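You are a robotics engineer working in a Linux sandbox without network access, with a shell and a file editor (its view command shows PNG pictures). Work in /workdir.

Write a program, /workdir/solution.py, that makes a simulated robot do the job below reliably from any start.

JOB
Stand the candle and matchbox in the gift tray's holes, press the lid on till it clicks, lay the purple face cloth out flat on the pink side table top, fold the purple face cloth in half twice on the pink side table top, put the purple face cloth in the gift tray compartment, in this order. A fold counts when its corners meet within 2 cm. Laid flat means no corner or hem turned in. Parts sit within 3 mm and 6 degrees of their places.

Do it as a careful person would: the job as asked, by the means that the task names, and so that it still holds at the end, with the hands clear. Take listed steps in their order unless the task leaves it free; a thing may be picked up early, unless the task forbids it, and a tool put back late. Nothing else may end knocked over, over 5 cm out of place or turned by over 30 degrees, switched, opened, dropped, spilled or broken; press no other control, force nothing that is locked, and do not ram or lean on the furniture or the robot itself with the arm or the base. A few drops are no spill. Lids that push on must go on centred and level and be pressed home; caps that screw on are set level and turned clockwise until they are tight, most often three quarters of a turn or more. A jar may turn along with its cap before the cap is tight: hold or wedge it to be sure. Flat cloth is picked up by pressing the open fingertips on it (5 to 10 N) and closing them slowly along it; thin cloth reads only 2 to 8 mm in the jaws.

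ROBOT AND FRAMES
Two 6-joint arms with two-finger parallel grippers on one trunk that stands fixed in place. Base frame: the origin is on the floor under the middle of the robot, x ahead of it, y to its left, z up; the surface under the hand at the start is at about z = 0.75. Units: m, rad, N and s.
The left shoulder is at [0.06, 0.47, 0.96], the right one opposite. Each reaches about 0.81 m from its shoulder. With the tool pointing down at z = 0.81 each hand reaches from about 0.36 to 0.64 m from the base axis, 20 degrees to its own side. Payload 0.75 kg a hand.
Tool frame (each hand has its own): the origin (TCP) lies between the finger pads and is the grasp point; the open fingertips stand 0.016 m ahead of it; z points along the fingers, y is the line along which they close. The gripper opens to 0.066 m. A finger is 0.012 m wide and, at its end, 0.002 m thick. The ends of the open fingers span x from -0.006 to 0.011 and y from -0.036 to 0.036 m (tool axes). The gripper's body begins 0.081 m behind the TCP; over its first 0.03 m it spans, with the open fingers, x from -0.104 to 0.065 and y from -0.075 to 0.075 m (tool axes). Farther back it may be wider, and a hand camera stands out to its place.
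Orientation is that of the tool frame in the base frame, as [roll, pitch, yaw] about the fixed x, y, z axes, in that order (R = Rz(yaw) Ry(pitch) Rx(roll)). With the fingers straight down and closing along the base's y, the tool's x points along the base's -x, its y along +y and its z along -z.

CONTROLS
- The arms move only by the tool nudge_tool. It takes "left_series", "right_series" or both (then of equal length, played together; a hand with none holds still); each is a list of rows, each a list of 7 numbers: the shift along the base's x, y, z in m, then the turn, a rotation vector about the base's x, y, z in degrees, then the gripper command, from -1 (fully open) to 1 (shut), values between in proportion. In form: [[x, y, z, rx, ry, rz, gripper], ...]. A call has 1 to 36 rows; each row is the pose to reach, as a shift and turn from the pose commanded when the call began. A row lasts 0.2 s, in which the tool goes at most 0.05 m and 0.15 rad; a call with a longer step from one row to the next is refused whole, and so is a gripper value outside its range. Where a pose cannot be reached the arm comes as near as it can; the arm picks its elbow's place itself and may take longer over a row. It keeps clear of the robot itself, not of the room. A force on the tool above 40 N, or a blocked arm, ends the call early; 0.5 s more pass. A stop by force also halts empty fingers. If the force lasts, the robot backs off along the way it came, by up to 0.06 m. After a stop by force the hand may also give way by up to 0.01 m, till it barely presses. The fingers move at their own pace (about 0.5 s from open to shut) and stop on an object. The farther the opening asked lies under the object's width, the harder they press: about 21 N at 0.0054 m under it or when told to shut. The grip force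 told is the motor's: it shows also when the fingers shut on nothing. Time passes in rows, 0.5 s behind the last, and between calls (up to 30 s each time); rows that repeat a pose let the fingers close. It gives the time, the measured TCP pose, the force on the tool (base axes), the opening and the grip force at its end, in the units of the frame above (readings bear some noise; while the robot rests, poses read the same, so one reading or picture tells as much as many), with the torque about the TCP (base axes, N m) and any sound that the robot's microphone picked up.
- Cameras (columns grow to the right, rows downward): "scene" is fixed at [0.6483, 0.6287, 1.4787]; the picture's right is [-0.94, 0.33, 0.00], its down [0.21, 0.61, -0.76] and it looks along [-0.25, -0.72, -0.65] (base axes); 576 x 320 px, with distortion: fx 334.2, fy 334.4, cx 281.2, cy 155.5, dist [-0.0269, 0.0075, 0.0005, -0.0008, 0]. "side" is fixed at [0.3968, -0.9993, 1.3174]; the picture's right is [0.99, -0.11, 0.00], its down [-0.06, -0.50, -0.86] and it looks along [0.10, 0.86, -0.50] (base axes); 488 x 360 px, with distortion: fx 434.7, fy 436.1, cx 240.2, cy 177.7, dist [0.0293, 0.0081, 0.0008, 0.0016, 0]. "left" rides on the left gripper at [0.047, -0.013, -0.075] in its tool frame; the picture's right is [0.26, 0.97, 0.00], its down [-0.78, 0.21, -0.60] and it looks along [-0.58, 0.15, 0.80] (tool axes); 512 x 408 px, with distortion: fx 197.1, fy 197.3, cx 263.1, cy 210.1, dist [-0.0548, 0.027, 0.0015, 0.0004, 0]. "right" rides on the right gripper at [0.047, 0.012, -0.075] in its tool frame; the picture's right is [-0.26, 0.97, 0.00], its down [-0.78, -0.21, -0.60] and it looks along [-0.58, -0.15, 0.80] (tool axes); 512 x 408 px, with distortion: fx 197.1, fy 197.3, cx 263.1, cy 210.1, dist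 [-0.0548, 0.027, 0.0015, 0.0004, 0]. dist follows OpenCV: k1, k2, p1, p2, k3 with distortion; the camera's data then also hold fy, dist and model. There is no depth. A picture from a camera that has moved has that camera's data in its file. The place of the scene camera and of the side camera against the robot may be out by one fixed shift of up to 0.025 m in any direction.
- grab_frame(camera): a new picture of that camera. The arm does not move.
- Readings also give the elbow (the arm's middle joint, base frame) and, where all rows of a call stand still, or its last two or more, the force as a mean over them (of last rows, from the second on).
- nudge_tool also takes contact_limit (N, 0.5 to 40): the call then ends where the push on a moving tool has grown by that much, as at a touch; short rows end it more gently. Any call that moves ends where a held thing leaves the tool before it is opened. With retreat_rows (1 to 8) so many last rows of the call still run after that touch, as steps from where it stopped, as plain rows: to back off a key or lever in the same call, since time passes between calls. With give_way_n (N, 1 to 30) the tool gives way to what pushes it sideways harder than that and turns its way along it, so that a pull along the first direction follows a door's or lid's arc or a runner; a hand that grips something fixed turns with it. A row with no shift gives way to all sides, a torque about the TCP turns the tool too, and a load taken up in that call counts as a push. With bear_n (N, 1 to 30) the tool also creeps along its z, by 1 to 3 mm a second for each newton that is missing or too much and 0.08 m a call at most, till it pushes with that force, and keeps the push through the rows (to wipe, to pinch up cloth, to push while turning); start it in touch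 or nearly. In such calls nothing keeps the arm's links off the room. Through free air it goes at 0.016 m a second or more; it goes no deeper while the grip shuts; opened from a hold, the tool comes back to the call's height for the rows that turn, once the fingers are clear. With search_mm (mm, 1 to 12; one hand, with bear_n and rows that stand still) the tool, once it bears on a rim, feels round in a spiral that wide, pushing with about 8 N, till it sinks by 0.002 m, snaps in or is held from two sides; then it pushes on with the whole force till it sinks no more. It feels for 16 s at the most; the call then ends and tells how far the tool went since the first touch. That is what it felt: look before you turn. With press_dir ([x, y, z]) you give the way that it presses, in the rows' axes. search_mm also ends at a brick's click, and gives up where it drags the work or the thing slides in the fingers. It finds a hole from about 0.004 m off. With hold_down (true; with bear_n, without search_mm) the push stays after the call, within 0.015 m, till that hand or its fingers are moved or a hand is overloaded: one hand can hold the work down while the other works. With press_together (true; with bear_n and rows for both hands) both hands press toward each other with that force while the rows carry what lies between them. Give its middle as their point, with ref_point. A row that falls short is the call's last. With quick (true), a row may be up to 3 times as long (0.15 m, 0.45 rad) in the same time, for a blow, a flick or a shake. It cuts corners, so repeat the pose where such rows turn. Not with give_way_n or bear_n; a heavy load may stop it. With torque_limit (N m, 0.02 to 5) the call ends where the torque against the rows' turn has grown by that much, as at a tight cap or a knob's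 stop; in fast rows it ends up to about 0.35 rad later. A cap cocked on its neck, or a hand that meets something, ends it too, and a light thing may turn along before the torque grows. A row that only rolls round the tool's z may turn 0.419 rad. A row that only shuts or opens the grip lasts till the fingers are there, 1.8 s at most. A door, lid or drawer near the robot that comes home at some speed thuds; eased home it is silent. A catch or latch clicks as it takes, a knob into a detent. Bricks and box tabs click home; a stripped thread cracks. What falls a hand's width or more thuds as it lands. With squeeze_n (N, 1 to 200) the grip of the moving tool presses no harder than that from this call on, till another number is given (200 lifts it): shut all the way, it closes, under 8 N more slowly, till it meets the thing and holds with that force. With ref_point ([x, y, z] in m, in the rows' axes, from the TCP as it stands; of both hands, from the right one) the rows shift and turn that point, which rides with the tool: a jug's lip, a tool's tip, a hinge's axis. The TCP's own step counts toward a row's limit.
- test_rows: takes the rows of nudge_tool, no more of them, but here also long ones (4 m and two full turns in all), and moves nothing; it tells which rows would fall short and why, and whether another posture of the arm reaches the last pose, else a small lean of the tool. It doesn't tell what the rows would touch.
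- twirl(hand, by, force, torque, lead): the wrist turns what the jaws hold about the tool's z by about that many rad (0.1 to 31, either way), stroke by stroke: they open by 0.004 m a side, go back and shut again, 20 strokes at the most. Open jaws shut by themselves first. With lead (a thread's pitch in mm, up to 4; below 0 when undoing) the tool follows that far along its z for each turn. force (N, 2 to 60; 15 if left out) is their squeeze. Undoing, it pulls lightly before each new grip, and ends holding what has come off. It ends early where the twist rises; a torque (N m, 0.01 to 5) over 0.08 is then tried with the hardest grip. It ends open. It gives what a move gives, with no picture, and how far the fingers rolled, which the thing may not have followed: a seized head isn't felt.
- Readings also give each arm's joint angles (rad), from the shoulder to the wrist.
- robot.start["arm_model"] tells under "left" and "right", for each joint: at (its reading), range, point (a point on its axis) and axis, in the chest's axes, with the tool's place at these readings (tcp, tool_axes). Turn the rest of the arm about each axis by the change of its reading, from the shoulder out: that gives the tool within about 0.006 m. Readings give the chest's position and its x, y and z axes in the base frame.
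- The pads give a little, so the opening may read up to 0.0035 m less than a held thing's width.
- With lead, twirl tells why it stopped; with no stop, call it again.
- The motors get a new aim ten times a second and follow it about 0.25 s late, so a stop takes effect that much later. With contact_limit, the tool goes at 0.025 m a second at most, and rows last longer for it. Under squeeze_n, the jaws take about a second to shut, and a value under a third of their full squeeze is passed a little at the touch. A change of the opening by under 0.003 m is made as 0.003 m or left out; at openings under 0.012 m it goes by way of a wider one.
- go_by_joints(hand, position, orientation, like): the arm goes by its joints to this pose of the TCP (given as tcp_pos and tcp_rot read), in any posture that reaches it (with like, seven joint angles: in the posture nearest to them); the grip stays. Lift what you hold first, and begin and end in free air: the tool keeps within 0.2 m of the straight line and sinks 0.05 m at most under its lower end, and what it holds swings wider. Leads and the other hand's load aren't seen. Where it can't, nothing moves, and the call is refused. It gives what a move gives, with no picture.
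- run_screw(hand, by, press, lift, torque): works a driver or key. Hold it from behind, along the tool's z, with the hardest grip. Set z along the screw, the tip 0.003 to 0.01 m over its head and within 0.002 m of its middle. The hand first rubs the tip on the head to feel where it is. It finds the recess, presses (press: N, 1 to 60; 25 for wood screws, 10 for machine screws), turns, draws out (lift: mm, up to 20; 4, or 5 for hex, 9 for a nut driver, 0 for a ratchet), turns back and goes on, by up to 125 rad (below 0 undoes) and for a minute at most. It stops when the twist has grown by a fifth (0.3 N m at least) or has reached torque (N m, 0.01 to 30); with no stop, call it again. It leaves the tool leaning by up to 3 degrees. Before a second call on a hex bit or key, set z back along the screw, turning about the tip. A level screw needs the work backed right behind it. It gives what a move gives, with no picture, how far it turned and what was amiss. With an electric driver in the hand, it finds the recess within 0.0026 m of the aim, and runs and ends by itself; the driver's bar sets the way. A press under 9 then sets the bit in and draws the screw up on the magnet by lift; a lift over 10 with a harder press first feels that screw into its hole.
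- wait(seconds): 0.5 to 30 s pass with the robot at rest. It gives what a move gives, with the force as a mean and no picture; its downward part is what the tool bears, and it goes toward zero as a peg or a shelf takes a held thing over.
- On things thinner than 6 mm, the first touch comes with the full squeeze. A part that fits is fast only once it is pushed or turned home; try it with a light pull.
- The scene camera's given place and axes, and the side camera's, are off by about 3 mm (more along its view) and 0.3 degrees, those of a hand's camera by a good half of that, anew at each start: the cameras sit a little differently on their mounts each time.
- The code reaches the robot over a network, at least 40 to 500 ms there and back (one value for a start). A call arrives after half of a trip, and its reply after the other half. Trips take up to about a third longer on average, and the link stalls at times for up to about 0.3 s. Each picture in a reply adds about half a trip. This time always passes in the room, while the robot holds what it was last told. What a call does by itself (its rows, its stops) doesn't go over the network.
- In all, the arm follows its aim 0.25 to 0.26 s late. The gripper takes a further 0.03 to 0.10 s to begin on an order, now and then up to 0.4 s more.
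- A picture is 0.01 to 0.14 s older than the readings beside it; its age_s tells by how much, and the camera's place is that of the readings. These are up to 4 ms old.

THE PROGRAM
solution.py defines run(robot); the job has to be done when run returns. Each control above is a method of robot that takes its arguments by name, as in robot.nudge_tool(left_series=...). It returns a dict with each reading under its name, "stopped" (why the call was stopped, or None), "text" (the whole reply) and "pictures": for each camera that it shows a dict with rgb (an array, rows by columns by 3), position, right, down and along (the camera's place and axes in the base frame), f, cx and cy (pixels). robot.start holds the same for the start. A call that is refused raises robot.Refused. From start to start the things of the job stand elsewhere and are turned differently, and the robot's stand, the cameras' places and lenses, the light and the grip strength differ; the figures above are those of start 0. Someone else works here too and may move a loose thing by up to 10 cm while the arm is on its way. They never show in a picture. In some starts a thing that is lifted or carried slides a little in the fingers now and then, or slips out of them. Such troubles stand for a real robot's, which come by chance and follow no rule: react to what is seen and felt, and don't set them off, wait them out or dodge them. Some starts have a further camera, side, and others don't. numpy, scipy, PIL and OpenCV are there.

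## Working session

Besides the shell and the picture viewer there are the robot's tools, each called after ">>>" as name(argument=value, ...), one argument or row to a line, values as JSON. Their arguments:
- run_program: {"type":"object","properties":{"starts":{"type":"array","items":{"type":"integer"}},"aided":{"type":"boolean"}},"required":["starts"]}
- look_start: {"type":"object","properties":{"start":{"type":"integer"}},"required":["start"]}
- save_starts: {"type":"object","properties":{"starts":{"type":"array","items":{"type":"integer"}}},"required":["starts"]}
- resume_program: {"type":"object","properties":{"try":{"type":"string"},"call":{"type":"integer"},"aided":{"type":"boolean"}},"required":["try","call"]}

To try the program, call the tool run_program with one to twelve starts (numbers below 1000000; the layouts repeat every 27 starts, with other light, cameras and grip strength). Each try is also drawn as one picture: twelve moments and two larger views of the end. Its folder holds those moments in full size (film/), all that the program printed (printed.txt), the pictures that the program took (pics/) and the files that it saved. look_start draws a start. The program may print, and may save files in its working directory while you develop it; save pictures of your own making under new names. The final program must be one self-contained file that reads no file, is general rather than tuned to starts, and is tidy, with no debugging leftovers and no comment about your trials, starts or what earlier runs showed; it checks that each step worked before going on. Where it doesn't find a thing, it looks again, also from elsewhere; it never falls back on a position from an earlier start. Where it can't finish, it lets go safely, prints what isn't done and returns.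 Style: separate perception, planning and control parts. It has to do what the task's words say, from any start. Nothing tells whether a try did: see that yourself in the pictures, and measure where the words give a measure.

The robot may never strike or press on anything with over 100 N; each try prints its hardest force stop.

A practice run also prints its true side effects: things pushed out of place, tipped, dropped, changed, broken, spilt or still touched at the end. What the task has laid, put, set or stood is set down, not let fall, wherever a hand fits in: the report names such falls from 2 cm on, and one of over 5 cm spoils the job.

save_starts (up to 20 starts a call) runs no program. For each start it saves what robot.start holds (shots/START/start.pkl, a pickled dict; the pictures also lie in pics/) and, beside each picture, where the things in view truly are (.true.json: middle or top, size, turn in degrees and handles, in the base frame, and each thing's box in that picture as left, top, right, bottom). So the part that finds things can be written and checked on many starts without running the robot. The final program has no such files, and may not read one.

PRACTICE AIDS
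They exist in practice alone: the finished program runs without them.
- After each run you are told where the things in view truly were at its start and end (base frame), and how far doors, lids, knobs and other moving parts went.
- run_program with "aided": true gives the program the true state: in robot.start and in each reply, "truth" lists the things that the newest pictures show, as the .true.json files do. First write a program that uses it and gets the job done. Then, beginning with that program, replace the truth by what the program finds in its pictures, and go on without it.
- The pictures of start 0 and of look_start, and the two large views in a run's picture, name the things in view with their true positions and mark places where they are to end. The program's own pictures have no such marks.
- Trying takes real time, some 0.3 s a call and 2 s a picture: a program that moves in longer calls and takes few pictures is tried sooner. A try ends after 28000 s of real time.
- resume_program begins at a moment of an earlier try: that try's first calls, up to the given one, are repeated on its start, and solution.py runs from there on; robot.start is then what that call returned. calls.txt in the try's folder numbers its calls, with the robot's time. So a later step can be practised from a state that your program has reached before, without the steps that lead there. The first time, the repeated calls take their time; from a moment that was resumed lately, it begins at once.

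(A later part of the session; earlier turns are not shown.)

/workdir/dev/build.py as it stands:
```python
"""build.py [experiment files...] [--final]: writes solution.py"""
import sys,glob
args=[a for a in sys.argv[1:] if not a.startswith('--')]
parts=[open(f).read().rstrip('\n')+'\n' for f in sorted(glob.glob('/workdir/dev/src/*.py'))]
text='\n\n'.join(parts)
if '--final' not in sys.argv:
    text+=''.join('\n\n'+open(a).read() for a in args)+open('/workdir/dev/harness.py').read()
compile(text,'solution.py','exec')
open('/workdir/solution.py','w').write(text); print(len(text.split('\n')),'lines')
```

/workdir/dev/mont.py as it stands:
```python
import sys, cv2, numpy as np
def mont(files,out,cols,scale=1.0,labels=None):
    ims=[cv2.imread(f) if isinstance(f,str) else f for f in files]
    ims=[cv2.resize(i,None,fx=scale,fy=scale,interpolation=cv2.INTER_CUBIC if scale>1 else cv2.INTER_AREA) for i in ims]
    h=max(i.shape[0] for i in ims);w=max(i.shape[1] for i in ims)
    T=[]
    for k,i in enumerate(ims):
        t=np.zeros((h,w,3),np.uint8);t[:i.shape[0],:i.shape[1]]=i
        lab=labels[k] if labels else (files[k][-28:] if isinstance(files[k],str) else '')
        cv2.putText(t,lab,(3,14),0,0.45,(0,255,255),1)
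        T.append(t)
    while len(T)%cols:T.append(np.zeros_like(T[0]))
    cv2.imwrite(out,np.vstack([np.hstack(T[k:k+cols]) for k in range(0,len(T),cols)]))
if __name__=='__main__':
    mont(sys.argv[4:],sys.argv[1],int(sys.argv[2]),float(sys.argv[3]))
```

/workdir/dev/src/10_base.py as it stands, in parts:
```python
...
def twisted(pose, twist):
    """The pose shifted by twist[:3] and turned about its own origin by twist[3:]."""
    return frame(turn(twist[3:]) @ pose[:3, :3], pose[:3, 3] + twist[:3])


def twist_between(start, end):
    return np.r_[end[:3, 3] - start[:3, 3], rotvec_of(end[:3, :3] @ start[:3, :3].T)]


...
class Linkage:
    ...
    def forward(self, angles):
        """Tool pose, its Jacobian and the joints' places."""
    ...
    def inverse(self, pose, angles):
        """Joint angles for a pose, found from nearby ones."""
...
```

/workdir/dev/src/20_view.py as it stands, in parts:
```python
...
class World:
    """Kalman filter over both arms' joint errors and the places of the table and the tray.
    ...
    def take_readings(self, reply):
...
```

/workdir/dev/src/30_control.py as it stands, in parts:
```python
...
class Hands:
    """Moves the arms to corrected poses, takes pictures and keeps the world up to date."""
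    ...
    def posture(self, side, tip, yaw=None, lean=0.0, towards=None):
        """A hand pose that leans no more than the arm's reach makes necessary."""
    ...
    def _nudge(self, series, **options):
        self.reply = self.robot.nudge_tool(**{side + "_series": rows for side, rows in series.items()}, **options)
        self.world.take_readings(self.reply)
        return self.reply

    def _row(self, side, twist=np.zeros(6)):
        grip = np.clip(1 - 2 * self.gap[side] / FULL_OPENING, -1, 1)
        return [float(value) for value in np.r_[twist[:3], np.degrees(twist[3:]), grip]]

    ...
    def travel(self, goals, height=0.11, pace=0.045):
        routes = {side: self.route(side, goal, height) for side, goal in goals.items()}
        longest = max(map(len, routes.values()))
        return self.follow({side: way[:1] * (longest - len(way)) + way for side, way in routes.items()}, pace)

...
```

```bash
cd /workdir; cut -c1-230 runs/005_start1/trace.txt | head -135
```

```text
  #1 t4.3 l n16 [  -8.9 -596.9   54.6] g-1.00 -> [0.3951, -0.0125, 1.0011] F[-6.5, 8.4, -3.4] w0.066 0.1 | r n16 [ 88.7 -24.4 -11.9] g-1.00 -> [0.3974, -0.3932, 1.0755] F[-5.7, -0.5, -2.0] w0.066 0.1   left joints allow a turn abo
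  #2 grab_frame {'camera': 'left'}
  #3 grab_frame {'camera': 'right'}
orient True [ 0.5316 -0.0628 -0.0208  0.4114 -0.1829 -0.0212]
  #4 t8.1 l n10 [ -5.4 346.5  -1.3] g-1.00 -> [0.3916, 0.3294, 1.0026] F[4.2, -2.8, -0.3] w0.066 0.1 | r n10 [131.4 161.6 -10.4] g-1.00 -> [0.5307, -0.2345, 1.0624] F[-7.9, -4.6, -4.1] w0.066 0.0   left joints allow a turn about t
  #5 grab_frame {'camera': 'right'}
[ 0.5284 -0.0637 -0.0173  0.4085 -0.1847 -0.0187] {'name': 'wooden gift tray', 'centre': [0.412, -0.18, 0.762], 'size': [0.282, 0.204, 0.024], 'yaw': -90.0, 'tilt': 0, 'foot_top_z': [0.75, 0.774]}
===== candle
  #6 t11.0 r n8 [  21.1  157.  -185.3] g-1.00 -> [0.5499, -0.0802, 0.8733] F[-6.7, -5.5, 0.1] w0.066 0.0   right joints allow a turn about the tool's z of: [2.967, -2.967]
  #7 grab_frame {'camera': 'right'}
fit 0.1 [ 1.8695  4.8357 -0.0077 -0.0002 -0.0003  0.    ] 0.5737704918032787 match 1.0
  #8 t13.1 r n4 [ 24.7  21.4 -52.9] g-1.00 -> [0.5743, -0.0604, 0.819] F[-7.4, -7.3, 0.7] w0.066 0.1   right joints allow a turn about the tool's z of: [2.967, -2.967]
  #9 grab_frame {'camera': 'right'}
fit 0.036000000000000004 [ 0.7266  0.267  -0.0164 -0.0003 -0.0002  0.    ] 0.6422764227642277 match 1.0
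  #10 t14.5 r n1 [ 3.5  3.4 -3.1] g-1.00 -> [0.5781, -0.0567, 0.8165] F[-7.9, -6.8, 1.7] w0.066 0.0   right joints allow a turn about the tool's z of: [2.967, -2.967]
  #11 t15.7 r n2 [  9.1   7.4 -28.1] g-1.00 -> [0.5865, -0.0496, 0.7875] F[-9.3, -7.6, 1.3] w0.066 0.0   right joints allow a turn about the tool's z of: [2.967, -2.967]
miss [ 0.4222  0.1999  0.5702 -3.0735 -0.2788 -1.051 ]
  #12 t17.6 r n2 [0. 0. 0.] g1.00 -> [0.5869, -0.0493, 0.7874] F[-4.2, -4.3, 3.2] w0.0548 33.0   right joints allow a turn about the tool's z of: [2.967, -2.967]
  #13 grab_frame {'camera': 'right'}
gripped [ 1.321   0.0739  1.2573  4.2698  1.2111 -0.    ] 0.8160919540229885
  #14 t19.4 r n3 [ 0.5  0.1 45.1] g1.00 -> [0.5843, -0.0515, 0.8095] F[1.1, 0.4, -3.8] w0.0548 33.3   right joints allow a turn about the tool's z of: [2.967, -2.967]
  #15 grab_frame {'camera': 'right'}
lifted [ 0.3208 -0.3028 -0.0997 28.7664 25.4068 -0.0069] 0.8068181818181818
  #16 t23.1 r n12 [-137.9 -229.8   22.9] g1.00 -> [0.4495, -0.2718, 0.8667] F[-1.0, 0.2, 1.5] w0.0548 32.8   right joints allow a turn about the tool's z of: [2.967, -3.142]
  #17 t24.5 r n3 [ -4.2  -9.9 -42.6] g1.00 -> [0.4461, -0.2816, 0.8238] F[0.4, 0.5, -0.1] w0.0548 33.0   right joints allow a turn about the tool's z of: [2.967, -3.142]
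  #18 grab_frame {'camera': 'right'}
over 0.012 [-0.2931 -0.6029 -0.3464 29.9137 24.4796 -0.0022] 0.8333333333333334 miss [ 3.2309  1.932   3.6583  2.6693 -9.4687  7.7464] 0.7435897435897436
  #19 t25.9 r n1 [ 3.3  1.8 -4.3] g1.00 -> [0.446, -0.2815, 0.8172] F[-2.0, -0.3, 1.2] w0.0548 33.4   right joints allow a turn about the tool's z of: [2.967, -3.142]
  #20 t26.9 r n1 [2.7 1.8 1.9] g1.00 -> [0.4473, -0.2807, 0.8175] F[-2.0, -1.4, 0.5] w0.0548 33.4   right joints allow a turn about the tool's z of: [2.967, -3.142]
  #21 t27.9 r n1 [1.3 0.9 1.6] g1.00 -> [0.4486, -0.2816, 0.8181] F[-3.2, -2.9, -0.9] w0.0548 32.4   right joints allow a turn about the tool's z of: [2.967, -3.142]
  #22 grab_frame {'camera': 'right'}
over 0.004 [-0.6021 -0.6491 -0.3243 35.6313 27.812   0.0113] 0.8111111111111111 miss [-0.1415  2.363  -0.6389  2.8933  9.2176 -0.1312] 0.7105263157894737
  #23 t29.3 r n1 [-0.   2.3 -2.6] g1.00 -> [0.4498, -0.28, 0.8168] F[-4.7, -2.1, -0.4] w0.0548 33.1   right joints allow a turn about the tool's z of: [2.967, -3.142]
  #24 t30.4 r n1 [-1.3  0.1 -1.3] g1.00 -> [0.4495, -0.2807, 0.8159] F[-4.2, -2.6, -0.7] w0.0548 33.3   right joints allow a turn about the tool's z of: [2.967, -3.142]
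  #25 t31.4 r n1 [-0.9  0.8 -0.4] g1.00 -> [0.4494, -0.2808, 0.8158] F[-3.3, -3.3, 0.0] w0.0548 32.8   right joints allow a turn about the tool's z of: [2.967, -3.142]
  #26 t32.4 r n1 [-0.8  0.9 -0.3] g1.00 -> [0.45, -0.2784, 0.816] F[-0.8, -1.0, -0.1] w0.0548 32.7   right joints allow a turn about the tool's z of: [2.967, -3.142]
miss [-1.5233 -1.3439 -0.5892 -2.5504  7.0834  2.5736]
  #27 t35.1 r n10 [0. 0. 0.] g1.00 -> [0.4539, -0.2758, 0.8116] F[2.5, -0.1, 3.4] w0.0548 32.7 {'bear_n': 6, 'press_dir': [0, 0, -1]}  right joints allow a turn about the tool's z of: [2.967, -3.142]
down [ -5.4953  -3.815  -17.0018 -13.0699  25.2137   3.587 ] {'name': 'lavender tin candle', 'centre': [0.457, -0.273, 0.8], 'size': [0.056, 0.056, 0.052], 'yaw': 136.0, 'tilt': 1, 'foot_top_z': [0.773, 0.827]}
  #28 t37.9 r n10 [0. 0. 0.] g1.00 -> [0.4539, -0.2757, 0.8116] F[0.2, -1.1, 6.8] w0.0548 32.7 {'bear_n': 6, 'press_dir': [0, 0, -1]}  right joints allow a turn about the tool's z of: [2.967, -3.142]
down [ -5.5192  -3.9294 -17.0164 -13.0627  25.2791   5.5547] {'name': 'lavender tin candle', 'centre': [0.457, -0.273, 0.8], 'size': [0.056, 0.056, 0.052], 'yaw': 136.0, 'tilt': 1, 'foot_top_z': [0.773, 0.827]}
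  #29 grab_frame {'camera': 'right'}
  #30 t48.1 r n10 [0. 0. 0.] g1.00 -> [0.4529, -0.2864, 0.793] F[1.8, 0.5, 0.2] w0.0548 33.0 {'bear_n': 10, 'press_dir': [0, 0, -1], 'search_mm': 4} STOP stopped in row 10 (right hand): it sank and bears again, or is held from two
search [-4.0633  7.1399  0.943  -4.7689 28.706   1.8815] {'name': 'lavender tin candle', 'centre': [0.456, -0.284, 0.781], 'size': [0.056, 0.056, 0.052], 'yaw': 136.0, 'tilt': 1, 'foot_top_z': [0.755, 0.808]}
  #31 t49.5 r n2 [0. 0. 0.] g-1.00 -> [0.4523, -0.2852, 0.7932] F[0.0, 1.1, -0.4] w0.066 0.0   right joints allow a turn about the tool's z of: [2.967, -3.142]
  #32 t51.4 r n4 [-23.9 -11.9  54.7] g-1.00 -> [0.4304, -0.2974, 0.8452] F[4.8, 1.5, -1.8] w0.066 0.1   right joints allow a turn about the tool's z of: [2.967, -3.142]
  #33 grab_frame {'camera': 'right'}
{'name': 'lavender tin candle', 'centre': [0.456, -0.284, 0.781], 'size': [0.056, 0.056, 0.052], 'yaw': 136.0, 'tilt': 0, 'foot_top_z': [0.755, 0.807]}
===== matchbox
  #34 t53.8 r n6 [  12.5 -111.2   43.5] g-0.06 -> [0.438, -0.4062, 0.8925] F[-4.1, -1.0, -0.5] w0.035 0.0   right joints allow a turn about the tool's z of: [3.316, -2.618]
  #35 grab_frame {'camera': 'right'}
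fit 0.1 [  2.7511  -1.0051  -0.0002   0.0002  -0.     -13.771 ] 0.8333333333333334 match 0.9393939393939394
  #36 t55.9 r n4 [  8.5   1.3 -80.3] g-0.06 -> [0.452, -0.4041, 0.8169] F[0.4, 0.6, 1.5] w0.035 0.1   right joints allow a turn about the tool's z of: [3.316, -2.618]
  #37 grab_frame {'camera': 'right'}
fit 0.024 [ 1.8031  0.2195 -0.0002  0.0001 -0.0001  1.5729] 0.7941176470588235 match 1.0
  #38 t57.4 r n1 [-4.2 -0.5 -8.8] g-0.06 -> [0.4473, -0.4049, 0.8081] F[1.8, -0.8, 2.7] w0.035 0.0   right joints allow a turn about the tool's z of: [3.316, -2.618]
  #39 t58.3 r n1 [  0.1  -0.  -19.1] g-0.06 -> [0.4472, -0.4066, 0.788] F[0.2, 0.7, 1.7] w0.035 0.2   right joints allow a turn about the tool's z of: [3.316, -2.618]
  #40 t59.3 r n1 [0.1 1.5 0.8] g-0.06 -> [0.4472, -0.4055, 0.7875] F[-0.4, -0.4, 0.9] w0.035 0.1   right joints allow a turn about the tool's z of: [3.316, -2.618]
  #41 t60.2 r n1 [0.1 0.3 1.2] g-0.06 -> [0.4474, -0.4056, 0.7872] F[1.9, 1.2, 0.9] w0.035 0.0   right joints allow a turn about the tool's z of: [3.316, -2.618]
miss [-0.3326  0.5669  1.4384 -1.7569 -1.0859 10.2398]
  #42 t61.6 r n2 [0. 0. 0.] g1.00 -> [0.4459, -0.4058, 0.7869] F[0.4, 0.1, 0.6] w0.0139 32.8   right joints allow a turn about the tool's z of: [3.316, -2.618]
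  #43 grab_frame {'camera': 'right'}
gripped [-0.5753 -1.2671  0.4452 -5.8794 -1.7447 12.9782] 0.9814814814814815
  #44 t63.6 r n3 [ 0.1 -0.3 45.7] g1.00 -> [0.4416, -0.4066, 0.8231] F[0.6, -0.9, -2.9] w0.0139 32.8   right joints allow a turn about the tool's z of: [3.316, -2.618]
  #45 grab_frame {'camera': 'right'}
lifted [ 0.294   0.1284 -0.1905 -8.0567 -5.3118 -5.0658] 0.9811320754716981
  #46 t69.1 r n21 [-84.5 125.7   7.5] g1.00 -> [0.3652, -0.2814, 0.8443] F[1.1, -0.4, 2.6] w0.0139 32.4   right joints allow a turn about the tool's z of: [0.698, -5.236]
  #47 t70.2 r n2 [ -8.5   0.6 -21.8] g1.00 -> [0.3577, -0.2812, 0.8231] F[1.7, 0.5, 1.6] w0.0139 33.3   right joints allow a turn about the tool's z of: [0.698, -5.236]
  #48 t71.2 r n1 [-1.1  0.1 -0.6] g1.00 -> [0.3563, -0.2803, 0.8214] F[1.3, 0.9, 2.4] w0.0139 32.9   right joints allow a turn about the tool's z of: [0.873, -5.236]
  #49 t72.2 r n1 [ 0.3 -0.9  1.1] g1.00 -> [0.3559, -0.2805, 0.8212] F[0.9, 0.6, 0.4] w0.0139 32.9   right joints allow a turn about the tool's z of: [0.873, -5.236]
  #50 grab_frame {'camera': 'right'}
over 0.012 [ 0.3714  0.297   0.5812  2.0458 -3.8801 -7.2606] 0.9482758620689655 miss [ 2.2736 -0.051   1.5178 -6.1142  4.7868 -4.97  ] 0.5714285714285714
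  #51 t73.6 r n1 [ 2.6 -0.2 -6.6] g1.00 -> [0.3541, -0.2818, 0.8142] F[-2.2, -2.0, 1.6] w0.0139 33.2   right joints allow a turn about the tool's z of: [0.873, -5.236]
  #52 t74.6 r n1 [4.2 0.6 0.2] g1.00 -> [0.3559, -0.2802, 0.8131] F[-2.3, -1.0, 0.4] w0.0139 32.8   right joints allow a turn about the tool's z of: [0.873, -5.236]
  #53 t75.5 r n1 [ 2.4 -1.   1.4] g1.00 -> [0.3585, -0.2815, 0.8142] F[-3.3, -2.2, 0.2] w0.0139 32.9   right joints allow a turn about the tool's z of: [0.873, -5.236]
  #54 grab_frame {'camera': 'right'}
over 0.004 [ 0.2456  0.2334  0.5426 -0.1314  2.5824 -6.9371] 0.9482758620689655 miss [-0.9601  0.1723 -0.4859 -7.2552  3.5108 -2.0152] 0.5263157894736842
  #55 t77.0 r n1 [-0.6  0.  -2.5] g1.00 -> [0.3596, -0.2822, 0.8123] F[-3.0, -1.3, 0.7] w0.0139 33.4   right joints allow a turn about the tool's z of: [0.698, -5.236]
  #56 t78.0 r n1 [-1.9  0.9 -0.3] g1.00 -> [0.359, -0.2824, 0.8115] F[-2.7, -2.7, 0.6] w0.0139 32.8   right joints allow a turn about the tool's z of: [0.698, -5.236]
  #57 t78.9 r n1 [-1.2  1.2  0.6] g1.00 -> [0.3588, -0.2811, 0.8115] F[-0.4, 0.4, 0.5] w0.0139 32.7   right joints allow a turn about the tool's z of: [0.873, -5.236]
  #58 t79.9 r n1 [-1.  -0.2  0.5] g1.00 -> [0.3599, -0.2801, 0.8114] F[2.3, 1.0, -0.5] w0.0139 32.6   right joints allow a turn about the tool's z of: [0.698, -5.236]
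miss [-2.4932 -1.029   0.4734 -4.0197  3.7208 -0.902 ]
  #59 t82.7 r n10 [0. 0. 0.] g1.00 -> [0.3607, -0.2796, 0.8106] F[2.3, 0.2, 6.9] w0.0139 32.9 {'bear_n': 6, 'press_dir': [0, 0, -1]}  right joints allow a turn about the tool's z of: [0.698, -5.236]
down [ -3.3253  -1.4354 -19.5094  -9.9637  13.764   -2.631 ] {'name': 'teal matchbox', 'centre': [0.361, -0.275, 0.792], 'size': [0.053, 0.015, 0.037], 'yaw': 89.0, 'tilt': 1, 'foot_top_z': [0.774, 0.811]}
  #60 t85.4 r n10 [0. 0. 0.] g1.00 -> [0.3608, -0.2794, 0.8106] F[1.0, 0.1, 7.8] w0.0139 32.7 {'bear_n': 6, 'press_dir': [0, 0, -1]}  right joints allow a turn about the tool's z of: [0.698, -5.236]
down [ -3.418   -1.6248 -19.5095  -9.8372  15.7514  -4.5685] {'name': 'teal matchbox', 'centre': [0.361, -0.275, 0.792], 'size': [0.053, 0.015, 0.037], 'yaw': 89.0, 'tilt': 1, 'foot_top_z': [0.774, 0.811]}
  #61 grab_frame {'camera': 'right'}
  #62 t101.5 r n10 [0. 0. 0.] g1.00 -> [0.3542, -0.2818, 0.7915] F[0.1, 0.5, 4.7] w0.0139 33.0 {'bear_n': 10, 'press_dir': [0, 0, -1], 'search_mm': 4} STOP stopped in row 10 (right hand): it sank and bears again, or is held from t
search [  3.3092   0.7729  -0.7056 -10.9661  19.688    3.3146] {'name': 'teal matchbox', 'centre': [0.354, -0.278, 0.774], 'size': [0.053, 0.015, 0.037], 'yaw': 89.0, 'tilt': 1, 'foot_top_z': [0.755, 0.792]}
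  #63 t102.7 r n2 [0. 0. 0.] g0.09 -> [0.3546, -0.2816, 0.7915] F[0.9, 0.0, -0.5] w0.0297 0.0   right joints allow a turn about the tool's z of: [0.698, -5.236]
  #64 t104.3 r n4 [-1.5 -1.6 61.3] g0.09 -> [0.3493, -0.2852, 0.845] F[-1.0, -0.3, -2.2] w0.0297 0.0   right joints allow a turn about the tool's z of: [0.698, -5.236]
  #65 grab_frame {'camera': 'right'}
{'name': 'teal matchbox', 'centre': [0.355, -0.278, 0.773], 'size': [0.053, 0.015, 0.037], 'yaw': 88.0, 'tilt': 0, 'foot_top_z': [0.755, 0.792]}
===== lid
  #66 t109.0 r n17 [  18.3 -116.1   27. ] g-1.00 -> [0.373, -0.3959, 0.8816] F[0.9, -0.2, 2.4] w0.0657 0.1   right joints allow a turn about the tool's z of: [2.967, -2.967]
  #67 grab_frame {'camera': 'right'}
fit 0.1 [ 6.6044  0.1148 -0.0084 -0.     -0.0001 -0.    ] 0.632183908045977 match 0.9310344827586207
  #68 t111.1 r n4 [ -0.5  -4.4 -88.5] g-1.00 -> [0.3735, -0.4009, 0.7955] F[0.8, 0.5, 1.1] w0.0657 0.1   right joints allow a turn about the tool's z of: [2.967, -3.142]
  #69 grab_frame {'camera': 'right'}
fit 0.022 [-1.3559 -0.821  -0.0403 -0.0001  0.0004 -0.    ] 0.5116279069767442 match 1.0
  #70 t112.6 r n1 [-3.1  0.5 -9. ] g-1.00 -> [0.3716, -0.4014, 0.7869] F[1.0, 0.1, 0.8] w0.0657 0.1   right joints allow a turn about the tool's z of: [2.967, -3.142]
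  #71 t113.5 r n1 [-0.6  0.9 -0.7] g-1.00 -> [0.3709, -0.4018, 0.7855] F[0.8, -0.9, 1.5] w0.0657 0.1   right joints allow a turn about the tool's z of: [2.967, -3.142]
  #72 t114.5 r n1 [0.3 1.3 0.7] g-1.00 -> [0.3706, -0.4006, 0.7852] F[0.8, 0.4, 1.3] w0.0657 0.0   right joints allow a turn about the tool's z of: [2.967, -3.142]
  #73 t115.5 r n1 [  0.7  -0.1 -15.2] g-1.00 -> [0.3714, -0.4005, 0.7715] F[0.8, 0.5, 1.6] w0.0657 0.1   right joints allow a turn about the tool's z of: [2.967, -3.142]
  #74 t116.5 r n1 [-0.1 -0.2 -1.6] g-1.00 -> [0.3712, -0.4004, 0.7691] F[0.5, -0.3, 2.8] w0.0657 0.0   right joints allow a turn about the tool's z of: [2.967, -2.967]
miss [-0.036  -0.0252  0.821   0.613   2.1737  3.1321]
  #75 t118.4 r n2 [0. 0. 0.] g1.00 -> [0.3698, -0.4005, 0.7687] F[-2.4, 0.4, 4.9] w0.0561 32.9   right joints allow a turn about the tool's z of: [2.967, -2.967]
  #76 grab_frame {'camera': 'right'}
gripped [-1.2528 -1.3721 -0.9209  2.7867  1.5588 -0.    ] 0.8428571428571429
  #77 t120.3 r n3 [ 0.1 -0.2 45.7] g1.00 -> [0.3635, -0.402, 0.8066] F[0.2, -0.9, -3.4] w0.0561 33.1   right joints allow a turn about the tool's z of: [2.967, -2.967]
  #78 grab_frame {'camera': 'right'}
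lifted [  0.2657   0.198   -0.7354   9.4726 -12.9978  -0.0033] 0.8714285714285714
  #79 t123.3 r n9 [ 90.8 125.6  39.5] g1.00 -> [0.4573, -0.2776, 0.8486] F[-4.3, -2.5, 0.3] w0.0561 33.1   right joints allow a turn about the tool's z of: [2.967, -2.967]
  #80 t124.5 r n1 [ -1.8   0.8 -10.2] g1.00 -> [0.4579, -0.2775, 0.8396] F[-0.6, -1.1, 0.9] w0.0561 33.0   right joints allow a turn about the tool's z of: [2.967, -2.967]
  #81 t125.5 r n1 [-2.4  0.6 -1.2] g1.00 -> [0.4569, -0.2763, 0.839] F[-2.3, -1.8, 1.3] w0.0561 32.6   right joints allow a turn about the tool's z of: [2.967, -2.967]
  #82 t126.4 r n1 [-1.3 -0.8 -0.6] g1.00 -> [0.4566, -0.2762, 0.8385] F[1.9, 0.9, 0.2] w0.0561 32.9   right joints allow a turn about the tool's z of: [2.967, -2.967]
  #83 grab_frame {'camera': 'right'}
over 0.012 [  0.1578   0.4821   0.0023 -31.0566  24.185    0.0026] 0.8028169014084507 miss [-0.1096 -2.3203  1.127  -3.0336 -0.2856  1.2216] 0.6363636363636364
  #84 t127.9 r n1 [-0.  -2.4 -6.9] g1.00 -> [0.4558, -0.2765, 0.8336] F[0.0, 0.7, 2.2] w0.0561 32.9   right joints allow a turn about the tool's z of: [2.967, -2.967]
  #85 t128.9 r n1 [ 0.8 -2.  -2.4] g1.00 -> [0.4554, -0.2767, 0.8309] F[0.8, 0.4, 2.5] w0.0561 33.0   right joints allow a turn about the tool's z of: [2.967, -2.967]
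  #86 t129.9 r n1 [ 1.1 -1.8  0.1] g1.00 -> [0.4532, -0.2791, 0.8286] F[-3.6, -1.3, -0.2] w0.0561 33.4   right joints allow a turn about the tool's z of: [2.967, -2.967]
  #87 grab_frame {'camera': 'right'}
over 0.004 [  0.3069   0.5954  -0.3471 -22.129   11.8394  -0.0033] 0.8115942028985508 miss [  3.3596   1.0698   3.2419   5.5033 -12.3093  -7.3952] 0.7209302325581395
  #88 t131.4 r n1 [3.5 1.  1.2] g1.00 -> [0.4556, -0.2792, 0.8281] F[-4.6, -2.8, 1.2] w0.0561 33.5   right joints allow a turn about the tool's z of: [2.967, -2.967]
  #89 t132.3 r n1 [1.  0.4 1.1] g1.00 -> [0.4577, -0.2774, 0.8279] F[-0.2, 1.4, 1.4] w0.0561 32.9   right joints allow a turn about the tool's z of: [2.967, -2.967]
  #90 t133.3 r n1 [-1.1 -1.3  1.3] g1.00 -> [0.4584, -0.2787, 0.8281] F[2.5, 1.2, -0.7] w0.0561 33.1   right joints allow a turn about the tool's z of: [2.967, -2.967]
  #91 t134.4 r n1 [-1.9  0.1  1.1] g1.00 -> [0.4556, -0.2799, 0.826] F[5.3, 2.6, -2.3] w0.0561 32.8   right joints allow a turn about the tool's z of: [2.967, -3.142]
miss [ 0.8185  1.4371  3.164  -0.165  -5.9861  9.9565]
  #92 t137.1 r n10 [0. 0. 0.] g1.00 -> [0.4585, -0.2794, 0.8128] F[-1.7, -1.2, 8.4] w0.0561 33.1 {'bear_n': 6, 'press_dir': [0, 0, -1]}  right joints allow a turn about the tool's z of: [2.967, -3.142]
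down [-2.0197  1.0511  6.0731 -5.6536 12.8145 11.7839] {'name': 'gold tin lid', 'centre': [0.454, -0.28, 0.803], 'size': [0.058, 0.058, 0.016], 'yaw': 88.0, 'tilt': 0, 'foot_top_z': [0.794, 0.811]}
  #93 t139.9 r n10 [0. 0. 0.] g1.00 -> [0.4585, -0.2793, 0.8127] F[-0.2, -0.1, 6.9] w0.0561 32.8 {'bear_n': 6, 'press_dir': [0, 0, -1]}  right joints allow a turn about the tool's z of: [2.967, -3.142]
down [-2.0194  0.9533  6.1657 -5.6571 12.8236 11.8127] {'name': 'gold tin lid', 'centre': [0.454, -0.28, 0.803], 'size': [0.058, 0.058, 0.016], 'yaw': 88.0, 'tilt': 0, 'foot_top_z': [0.794, 0.811]}
  #94 grab_frame {'camera': 'right'}
  #95 t143.1 r n10 [0. 0. 0.] g1.00 -> [0.4632, -0.2772, 0.811] F[-7.1, -3.8, 26.2] w0.0561 32.8 {'bear_n': 25, 'press_dir': [0, 0, -1]}  right joints allow a turn about the tool's z of: [2.967, -3.142] heard: snap
down [ -5.9028  -0.5698   8.1543 -12.9546  36.2281   7.6689] {'name': 'gold tin lid', 'centre': [0.459, -0.278, 0.801], 'size': [0.058, 0.058, 0.016], 'yaw': 88.0, 'tilt': 0, 'foot_top_z': [0.793, 0.81]}
```

```bash
cd /workdir; cat > dev/lib.py <<'EOF'
import sys,glob,json,pickle,time
for _f in sorted(glob.glob('/workdir/dev/src/*.py')): exec(compile(open(_f).read(),_f,'exec'))
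np.set_printoptions(precision=2,suppress=True,linewidth=200)
sys.path.insert(0,'/workdir/dev')
from mont import mont
def load(run):
    log=pickle.load(open(glob.glob(f'/workdir/runs/{run}*/log.pkl')[0] if '/' not in run else run,'rb'))
    for n,k,r in log:
        for p in r['pictures'].values(): p['rgb']=cv2.imdecode(p['rgb'],1)
    return log
EOF
cat > dev/t15.py <<'EOF'
exec(open('dev/lib.py').read())
log=load('005_start1'); s=log[0][2]
w=World(s); h='right'; L=w.linkage[h]
cmd=w.reading[h].copy()
print(log[1][2]['text'])
for i,(k,m,r) in enumerate(log):
    if k!='nudge_tool' or h+'_series' not in m: continue
    row=np.array(m[h+'_series'][-1]); cmd=twisted(cmd,np.r_[row[:3],np.radians(row[3:6])])
    qp=w.angles[h].copy(); w.take_readings(r)
    qr=L.inverse(w.reading[h],w.angles[h]); qc=L.inverse(cmd,qr)
    J=L.forward(qr)[1]; tau=J.T@np.r_[r[h+'_wrist_force'],r[h+'_wrist_torque']]
    if i<60: print(i,'moved',np.round((w.angles[h]-qp)*1e3).astype(int),' e',np.round((qc-qr)*1e3).astype(int),' tau',tau, 'bear' if 'bear_n' in m else '')
EOF
python3 dev/t15.py
```

```text
t: 4.3
left_tcp_pos: [0.3951, -0.0125, 1.0011]
left_tcp_rot: [3.075, 0.33, 2.14]
left_wrist_force: [-6.5, 8.4, -3.4]
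left_wrist_torque: [-0.05, 0.02, 0.05]
left_width: 0.066
left_finger_force: 0.1
left_joint angles: [0.984, 0.623, 0.0, 0.878, -0.063, 1.311, -0.002]
left_elbow: [0.184, 0.2839, 1.1692]
right_tcp_pos: [0.3974, -0.3932, 1.0755]
right_tcp_rot: [-3.14, -0.023, -2.922]
right_wrist_force: [-5.7, -0.5, -2.0]
right_wrist_torque: [-0.08, 0.01, -0.05]
right_width: 0.066
right_finger_force: 0.1
right_joint angles: [0.225, -0.028, 0.0, 1.553, -0.002, 1.639, 0.003]
right_elbow: [0.11, -0.4591, 1.2621]
left joints allow a turn about the tool's z of: [2.967, -2.967]
right joints allow a turn about the tool's z of: [2.967, -2.967]
chest position: [0.0, -0.0001, 0.96]
chest axes: [[1.0, 0.0, 0.0], [0.0, 1.0, 0.0], [0.0, 0.0, 1.0]]
1 moved [-155  250 -213   -2  -30 -376]  e [  0   4 -13  -7   2   2]  tau [0.22 0.07 1.67 0.08 1.15 0.05] 
4 moved [ 243  569 -769  -10   30   32]  e [  5   4 -23  -6   9   2]  tau [-0.29  1.15  2.37 -0.05  1.85 -0.  ] 
6 moved [ 207  253  232   -2 -742    2]  e [  5  -1 -25  -5   7   6]  tau [-0.05  0.8   2.28  0.03  1.69 -0.01] 
8 moved [   0  190 -173    0  -51    0]  e [  6   4 -37  -7  14   9]  tau [-0.68  1.03  2.44 -0.17  1.85 -0.03] 
10 moved [  0  28 -42   4  12   0]  e [  7   3 -33  -8  11  10]  tau [-0.24  0.43  2.05 -0.12  1.8  -0.05] 
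11 moved [   0  110 -122    0    9    0]  e [  7   9 -50 -12  22  12]  tau [-0.08  1.17  2.47  0.04  2.03  0.01] 
12 moved [ 2  2 -4 -2  0  0]  e [  7   8 -48 -10  23  11]  tau [-0.44 -1.03  0.37 -0.05  0.9  -0.02] 
14 moved [  0 -16 -50   0 103   0]  e [  7 -25 -49 -10  23  10]  tau [-0.24  2.32  1.11 -0.07  0.03 -0.01] 
16 moved [-201 -907 1473  -28 -651   33]  e [ -2   7  -8 -22   3  26]  tau [ 0.28 -0.5  -0.09  0.03  0.08 -0.01] 
17 moved [-17  97  23   7 -71 -11]  e [ -1   5  -8 -29   8  30]  tau [ 0.1   0.05 -0.12  0.02 -0.01  0.01] 
19 moved [ -3  20   0  14 -14 -15]  e [ -1   5 -15 -30   2  24]  tau [ 0.25 -0.15  0.55  0.05  0.34  0.01] 
20 moved [  0   0   0   7  -9 -21]  e [  2   4 -20 -46   5  50]  tau [-0.19  0.2   0.92  0.01  0.47  0.03] 
21 moved [  0   0  -4 -26   3  31]  e [  4   3 -20 -38   1  46]  tau [-0.49  0.92  1.88 -0.07  0.77 -0.02] 
23 moved [ 0  8 -9 17  2 -7]  e [  6   5 -21 -31   6  33]  tau [0.03 0.89 2.19 0.07 0.94 0.05] 
24 moved [ 0  2  0 -7  4  2]  e [  9   5 -19 -29   5  33]  tau [-0.17  0.98  2.17 -0.07  0.92 -0.06] 
25 moved [  1   0  -1 -10   3   7]  e [ 10   5 -16 -17   0  25]  tau [-0.63  0.59  1.76 -0.08  0.76 -0.02] 
26 moved [  4   2   0   0 -10   9]  e [  7   3 -15  -5   8   8]  tau [-0.18  0.26  0.55 -0.12  0.27 -0.09] 
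27 moved [  0  19   0   0 -41   3]  e [  6 -15 -14  -3  46   4]  tau [-0.51 -1.99 -2.03  0.01 -0.87  0.04] bear
28 moved [2 0 0 0 0 0]  e [  6 -16 -13   2  46  -4]  tau [-0.48 -2.99 -1.83  0.06 -0.6   0.08] bear
30 moved [-23  40  21  -2 -55 -21]  e [ 29 -56 -36 -12 104  36]  tau [-0.07 -0.3  -0.73 -0.06 -0.25 -0.05] bear
31 moved [  0   0   1  42  -2 -44]  e [ 29 -55 -36 -47 104  71]  tau [ 0.43  0.12 -0.07  0.03 -0.02 -0.  ] 
32 moved [   0 -199   72  -32  132   34]  e [ 29 -58 -44  -2 110  26]  tau [-0.26  0.11 -1.51 -0.05 -0.78 -0.01] 
34 moved [-274   35 -344   30  784 -417]  e [ 25 -15 -67  -8  93  27]  tau [-0.15  0.43  1.54  0.03  0.79  0.03] 
36 moved [   0  175   30    0 -216    0]  e [ 25 -34 -24  -9  73  35]  tau [ 0.2  -0.62 -0.49  0.1  -0.05  0.01] 
38 moved [  0   7  24   0 -33   1]  e [ 27 -30 -32 -11  87  42]  tau [-0.39 -1.26 -1.21 -0.17 -0.28 -0.04] 
39 moved [  0  50   2 -10 -41  12]  e [ 28 -36 -26  -4  83  37]  tau [ 0.28 -0.69 -0.45  0.08 -0.03 -0.02] 
40 moved [ 0  2  0  7 -3  0]  e [ 30 -40 -25  -7  83  33]  tau [-0.16 -0.3  -0.02 -0.04  0.07  0.03] 
41 moved [ 0  0  2  0 -4  0]  e [ 32 -44 -25  -9  86  26]  tau [ 0.24 -0.65 -0.98  0.21 -0.35  0.1 ] 
42 moved [ 0  0  1 -2  6  0]  e [ 32 -44 -27  -9  82  28]  tau [-0.08 -0.36 -0.35  0.08 -0.13  0.09] 
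44 moved [  0 -80 -21   0 124  -1]  e [ 31 -56 -44  -8  86  25]  tau [-0.46  1.02  0.43 -0.06 -0.15  0.08] 
46 moved [ 399 -114   96  -21   26 2586]  e [ 23 -48  -6  25  20   7]  tau [-0.31 -0.96 -0.8  -0.16 -0.06 -0.02] 
47 moved [   0    7   82   24 -140    0]  e [ 26 -52   0  28  18  -5]  tau [-0.18 -0.77 -1.01 -0.09 -0.31  0.01] 
48 moved [ 7  2  6 -3 -7 -5]  e [ 22 -54  -2  32  25 -13]  tau [-0.09 -1.03 -1.13  0.13 -0.29  0.11] 
49 moved [0 0 0 0 0 0]  e [ 18 -56  -6  35  32 -19]  tau [-0.1  -0.33 -0.57  0.1  -0.26  0.11] 
51 moved [ 0 21  1  0 -3 -5]  e [ 14 -52 -14  34  27 -12]  tau [-0.27 -0.07  0.95  0.01  0.65  0.1 ] 
52 moved [  0   2  -1   0 -13   0]  e [ 10 -53 -17  30  28  -7]  tau [ 0.16  0.28  1.01  0.03  0.56 -0.02] 
53 moved [-7  1 -6  2  2 -2]  e [ 11 -54 -17  28  27  -3]  tau [-0.06  0.45  1.55 -0.    0.74  0.03] 
55 moved [  0   6  -1 -11  -3  11]  e [ 15 -53 -16  30  31  -2]  tau [ 0.19  0.29  1.26  0.09  0.71 -0.02] 
56 moved [0 3 0 4 3 0]  e [ 18 -58 -10  34  25  -7]  tau [-0.29  0.32  1.41 -0.14  0.73 -0.01] 
57 moved [ 0  0 -2  7 -2 -7]  e [ 22 -63  -5  28  21  -3]  tau [ 0.17 -0.13 -0.03  0.08  0.05  0.03] 
58 moved [  2   0   2  -6 -10   0]  e [ 23 -67   0  27  27  -1]  tau [-0.11 -0.12 -0.86 -0.05 -0.43 -0.03] 
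59 moved [  2   0   5  -1 -16   0]  e [ 22 -66  -7  28  44   0]  tau [-0.28 -2.69 -2.22 -0.26 -0.35 -0.1 ] bear
```

```bash
cd /workdir; cat > dev/e3.py <<'EOF'
def run(robot):
    w = World(robot.start); hands = Hands(robot, w); H = 'right'; L = w.linkage[H]
    hands.travel({'left': hands.posture('left', np.array([0.38, 0.33, 0.98]))})
    out = []
    for lean in (0, 0.45):
        tip = np.array([0.455, -0.277, 0.87])
        hands.travel({H: hands.posture(H, tip, None, lean)})
        q0 = w.angles[H].copy(); qc = q0.copy()
        sg = np.array([1, 1, -1, 1, 1, -1.0])
        seq = [(30, 1)] + [(-3, 1)] * 14 + [(3, 1)] * 14 + [(-50, 1), (50, 1), (-50, 4), (50, 4), (-30, 1), (30, 1), (-30, 4), (30, 4), (0, 5), (10, 1), (10, 1), (5, 1), (2, 1), (2, 1), (1, 1), (1, 1)]
        for d, n in seq:
            a = L.forward(qc)[0]
            rows = [hands._row(H, twist_between(a, L.forward(qc + sg * d * 1e-3 * (k + 1) / n)[0])) for k in range(n)]
            qc = qc + sg * d * 1e-3
            r = hands._nudge({H: rows})
            q = L.inverse(w.reading[H], w.angles[H])
            out.append((lean, d, n, (qc - q0) * sg * 1e3, (w.angles[H] - q0) * sg * 1e3))
    _pk.dump(out, open('id.pkl', 'wb'))
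EOF
python3 dev/build.py dev/e3.py; cut -c1-200 runs/005_start8/trace.txt | grep -v "^  #" | cut -c1-220; cut -c1-200 runs/005_start22/trace.txt | grep -v "^  #" | cut -c1-220
```

```text
819 lines
orient True [ 0.4761 -0.059  -0.0006  0.3579 -0.182  -0.0033]
[ 0.4759 -0.0594 -0.0093  0.3563 -0.181  -0.0127] {'name': 'wooden gift tray', 'centre': [0.362, -0.18, 0.762], 'size': [0.282, 0.204, 0.024], 'yaw': -90.0, 'tilt': 0, 'foot_top_z': [0.75, 0.774]}
===== candle
fit 0.1 [ 7.2903  2.3125 -0.003  -0.      0.0003 -0.    ] 0.45081967213114754 match 1.0
fit 0.036000000000000004 [ 1.0896 -1.0667  0.0004 -0.0002 -0.0004 -0.    ] 0.4065040650406504 match 1.0
miss [ 0.2143  0.058   1.1398 -2.131   0.0991 -0.1216]
gripped [ -0.3309  -0.4907  -2.6618  -2.4285 -10.3805   0.0046] 0.4368932038834951
lifted [  0.1879  -0.3304  -0.0789 -21.5865 -65.1542   0.0539] 0.6862745098039216
over 0.012 [  0.3511  -0.0167  -0.1099   8.7341 -65.5388  -0.0119] 0.7307692307692307 miss [ 2.0115 -1.7007  2.4257  1.9876 -6.0175 -6.1227] 0.6363636363636364
over 0.004 [  0.3011  -0.2189   0.0009  -9.019  -71.1789   0.0018] 0.7019230769230769 miss [-0.0961 -1.3436  0.0261 -0.7055 -1.0914  1.4673] 0.627906976744186
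miss [ 1.6829  1.0543  2.6614  2.3383 -9.828  -2.055 ]
down [-2.2458  0.2884  3.2639 -4.4977  4.1394 -1.6079] {'name': 'lavender tin candle', 'centre': [0.405, -0.277, 0.781], 'size': [0.056, 0.056, 0.052], 'yaw': 1.0, 'tilt': 0, 'foot_top_z': [0.755, 0.8
down [-2.4297  0.4135  3.3612 -3.6274  6.7754 -1.5318] {'name': 'lavender tin candle', 'centre': [0.405, -0.277, 0.781], 'size': [0.056, 0.056, 0.052], 'yaw': 1.0, 'tilt': 0, 'foot_top_z': [0.755, 0.8
{'name': 'lavender tin candle', 'centre': [0.405, -0.277, 0.781], 'size': [0.056, 0.056, 0.052], 'yaw': 1.0, 'tilt': 0, 'foot_top_z': [0.755, 0.807]}
===== matchbox
fit 0.1 [  4.7139   0.1471  -0.0015  -0.0007  -0.0002 -26.6241] 0.5686274509803921 match 0.8333333333333334
fit 0.024 [ 0.4142 -0.0751 -0.0035  0.0003 -0.0001 18.1038] 0.7058823529411765 match 1.0
miss [ 1.1721  0.7711  1.6618  4.7319 -3.0095 -5.2499]
gripped [-2.8862 -0.4242  0.0225  1.1387  0.5473  4.7976] 0.9791666666666666
lifted [ 0.148  -0.0658 -0.7145 -2.618   7.1178 -0.2351] 0.9791666666666666
over 0.012 [ 0.2801  0.1454 -0.1544 -1.6006  0.3126  4.7237] 0.95 miss [ 1.0797 -0.7564 -0.1189  5.7528 -2.4863  6.6222] 0.7073170731707317
over 0.004 [ 0.3094  0.1864 -0.0876  0.6089 -1.077   3.6935] 0.9333333333333333 miss [ 2.6461 -1.2467  1.4292  1.8795 -8.0217 -8.8631] 0.5
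miss [-0.2516  0.3922 -0.4209 -2.3916 -1.7818 -1.9907]
down [ -1.0241   0.7772 -17.0465  -7.562    2.6637   1.0096] {'name': 'teal matchbox', 'centre': [0.308, -0.275, 0.792], 'size': [0.053, 0.015, 0.037], 'yaw': 90.0, 'tilt': 2, 'foot_top_z': [0.773, 0.
down [ -1.0274   0.7719 -16.9463  -7.5685   2.665    1.0453] {'name': 'teal matchbox', 'centre': [0.308, -0.275, 0.792], 'size': [0.053, 0.015, 0.037], 'yaw': 90.0, 'tilt': 2, 'foot_top_z': [0.773, 0.
search [-1.1264  4.2235 -9.848  -5.2579  6.2168  2.8455] {'name': 'teal matchbox', 'centre': [0.308, -0.277, 0.786], 'size': [0.053, 0.015, 0.037], 'yaw': 90.0, 'tilt': 14, 'foot_top_z': [0.762, 0.81]
{'name': 'teal matchbox', 'centre': [0.308, -0.279, 0.782], 'size': [0.053, 0.015, 0.037], 'yaw': 90.0, 'tilt': 22, 'foot_top_z': [0.755, 0.809]}
===== lid
fit 0.1 [ 0.2788  2.8902 -0.0088  0.0001 -0.0001  0.    ] 0.6395348837209303 match 0.9655172413793104
fit 0.022 [-7.8617 -1.0543 -0.0005 -0.      0.     -0.    ] 0.03488372093023256 match 1.0
miss [ 2.0181 -0.0206  2.886   0.6988 -4.6212 -0.014 ]
gripped [0. 0. 0. 0. 0. 0.] 0.0
lifted [0. 0. 0. 0. 0. 0.] 0.0
over 0.012 [  0.3316  -1.282   -4.6415  75.8495 -20.5822  -0.4258] 0.5283018867924528 miss [  2.3249   1.0007  -0.0513  -1.609  -11.5126  -3.3024] 1.0
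over 0.004 [  1.2624  -0.2708   4.7917  53.6294 -28.3072   0.0407] 0.24 miss [-1.0188 -0.4524 -0.4969 -1.0164  0.5101  0.3062] 1.0
miss [ 0.0849  0.0581  0.5041 -0.7692 -1.1844 -0.1696]
down [ 0.7597  0.3134  2.6067  0.5844 -0.6572  1.6887] {'name': 'gold tin lid', 'centre': [0.643, -0.215, 0.758], 'size': [0.058, 0.058, 0.016], 'yaw': -82.0, 'tilt': 0, 'foot_top_z': [0.75, 0.766]}
down [0.7553 0.2165 2.6113 0.1191 0.2244 1.7281] {'name': 'gold tin lid', 'centre': [0.643, -0.215, 0.758], 'size': [0.058, 0.058, 0.016], 'yaw': -82.0, 'tilt': 0, 'foot_top_z': [0.75, 0.766]}
down [-1.9953 -0.9833  2.7809 -2.7932 11.9484  2.2447] {'name': 'gold tin lid', 'centre': [0.643, -0.215, 0.758], 'size': [0.058, 0.058, 0.016], 'yaw': -82.0, 'tilt': 0, 'foot_top_z': [0.75, 0.766]}
{'name': 'gold tin lid', 'centre': [0.643, -0.215, 0.758], 'size': [0.058, 0.058, 0.016], 'yaw': -82.0, 'tilt': 0, 'foot_top_z': [0.75, 0.766]}
orient True [ 0.5502 -0.0666 -0.05    0.4274 -0.1695 -0.0482]
[ 0.5497 -0.0676 -0.0555  0.4262 -0.1699 -0.0545] {'name': 'wooden gift tray', 'centre': [0.412, -0.18, 0.762], 'size': [0.282, 0.204, 0.024], 'yaw': -90.0, 'tilt': 0, 'foot_top_z': [0.75, 0.774]}
===== candle
fit 0.1 [-1.4952 -4.3007 -0.0047 -0.0001 -0.0001  0.    ] 0.6065573770491803 match 1.0
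fit 0.036000000000000004 [ 1.3823 -4.6997 -0.0012 -0.     -0.0004  0.    ] 0.5737704918032787 match 1.0
miss [-0.9007 -0.4225  2.4956 -4.6542 -0.9489  0.5795]
gripped [-0.0303 -0.4388 -0.0168 -0.3534 -0.0608  0.    ] 0.25
lifted [  0.6127  -2.7103  -1.1165 130.8937  31.4098  -0.2   ] 0.22115384615384615
over 0.012 [ 1.2813 -1.2803 -1.9084 43.7458 80.5426 -0.0336] 0.2736842105263158 miss [  2.9853   2.5629   3.3187   9.6469 -23.7032   6.9824] 0.21428571428571427
over 0.004 [  1.8483  -1.2165  -1.5422  30.6401 110.8199  -0.0609] 0.30927835051546393 miss [ 0.4444  0.5899  1.95    2.532  -0.1487 -2.528 ] 0.25
miss [ 0.3528 -1.002   0.5154 -2.8608  3.8457 -4.7776]
down [  0.2009  -1.0457 -20.3272  -3.7581   7.7931  -6.6657] {'name': 'lavender tin candle', 'centre': [0.447, -0.263, 0.8], 'size': [0.056, 0.056, 0.052], 'yaw': -30.0, 'tilt': 0, 'foot_top_z': [0.77
down [  0.1737  -0.9806 -20.3514  -4.5439   9.6455  -6.5428] {'name': 'lavender tin candle', 'centre': [0.447, -0.263, 0.8], 'size': [0.056, 0.056, 0.052], 'yaw': -30.0, 'tilt': 0, 'foot_top_z': [0.77
search [  1.5396  -3.2293 -19.0639   5.8062  -2.715  -40.6895] {'name': 'lavender tin candle', 'centre': [0.445, -0.26, 0.8], 'size': [0.056, 0.056, 0.052], 'yaw': -28.0, 'tilt': 0, 'foot_top_z': [0.7
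{'name': 'lavender tin candle', 'centre': [0.444, -0.259, 0.8], 'size': [0.056, 0.056, 0.052], 'yaw': -28.0, 'tilt': 0, 'foot_top_z': [0.774, 0.826]}
===== matchbox
fit 0.1 [  0.2626 -14.5239   0.0002  -0.0001   0.0004 -14.0689] 0.5784313725490197 match 1.0
fit 0.024 [ 0.9154  3.0158 -0.0147 -0.0001 -0.0005  3.39  ] 1.0 match 1.0
miss [ 2.4901 -0.4377  2.8336  0.0437 -4.3046 -1.0615]
gripped [-0.8708  0.5924  0.0016  0.0653  0.0061 -3.4438] 0.25
lifted [ -3.862    0.3002  -0.7726 -17.3334 -23.7591   0.596 ] 0.7105263157894737
over 0.012 [  3.8492  -0.9444   0.1004  54.4667 114.9549 -31.342 ] 0.631578947368421 miss [ 2.8327  3.4572 -0.316   0.3526 -0.0193 -2.131 ] 0.5675675675675675
over 0.004 [ 4.4837 -0.3775  0.2166  5.317  31.2741 11.0649] 0.9347826086956522 miss [ 0.2339  0.1687  0.3176 -0.3885  2.191  -0.1773] 0.6129032258064516
miss [ 0.9296 -0.6264 -0.0858 -0.6295  0.6973  1.3023]
down [  0.8031  -0.5306 -20.6753  -2.407    0.4632   1.3583] {'name': 'teal matchbox', 'centre': [0.361, -0.254, 0.793], 'size': [0.053, 0.015, 0.037], 'yaw': -89.0, 'tilt': 2, 'foot_top_z': [0.774, 0
down [  0.761   -0.5214 -20.6685  -2.2715   2.1892   1.3614] {'name': 'teal matchbox', 'centre': [0.361, -0.254, 0.793], 'size': [0.053, 0.015, 0.037], 'yaw': -89.0, 'tilt': 2, 'foot_top_z': [0.774, 0
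search [ -0.6429   1.3731 -19.5331 -16.9563  23.6506   3.7564] {'name': 'teal matchbox', 'centre': [0.362, -0.256, 0.793], 'size': [0.053, 0.015, 0.037], 'yaw': -89.0, 'tilt': 1, 'foot_top_z': [0.774,
{'name': 'teal matchbox', 'centre': [0.339, -0.263, 0.781], 'size': [0.053, 0.015, 0.037], 'yaw': -78.0, 'tilt': 90, 'foot_top_z': [0.774, 0.789]}
===== lid
fit 0.1 [ 0.0799 -7.1814 -0.0117  0.     -0.0002  0.    ] 0.7840909090909091 match 0.5135135135135135
fit 0.022 [-4.7348  2.6839 -0.0024  0.0002 -0.0001 -0.    ] 0.872093023255814 match 0.9696969696969697
miss [  2.966    1.6492   1.4959   6.9689 -12.6088  -1.7271]
gripped [-0.0723 -1.3856  0.5143  2.7372 -1.1604  0.    ] 0.8769230769230769
lifted [ 0.0891  0.0608  0.3293 12.7179 20.798  -0.0121] 0.8805970149253731
over 0.012 [-0.0402  0.4818  1.9882 24.4347 31.1634 -0.0071] 0.859375 miss [ -5.7007  -1.918   -2.4818 -13.9564  11.1689   7.8712] 0.5652173913043478
over 0.004 [  0.5459   0.8605   5.6351 108.2643 112.2685  -0.1953] 0.7903225806451613 miss [ -3.7677  -2.4187  -4.9314 -14.4088  17.0954   2.7515] 0.5652173913043478
miss [ -3.5132  -1.78    -7.706  -10.9632  16.3611   2.5562]
down [ -5.4766  -2.9612 -17.3882 -15.3286  28.617    2.919 ] {'name': 'gold tin lid', 'centre': [0.46, -0.262, 0.832], 'size': [0.058, 0.058, 0.016], 'yaw': -167.0, 'tilt': 11, 'foot_top_z': [0.816, 0
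down [ -5.4713  -2.9343 -17.3874 -15.6999  29.5109   2.9672] {'name': 'gold tin lid', 'centre': [0.46, -0.262, 0.832], 'size': [0.058, 0.058, 0.016], 'yaw': -167.0, 'tilt': 11, 'foot_top_z': [0.816, 0
down [-11.2997  -6.0868 -16.827  -30.8743  55.0481   3.3177] {'name': 'gold tin lid', 'centre': [0.465, -0.259, 0.832], 'size': [0.058, 0.058, 0.016], 'yaw': -167.0, 'tilt': 10, 'foot_top_z': [0.817, 
{'name': 'gold tin lid', 'centre': [0.465, -0.275, 0.785], 'size': [0.058, 0.058, 0.016], 'yaw': -142.0, 'tilt': 126, 'foot_top_z': [0.757, 0.814]}
```

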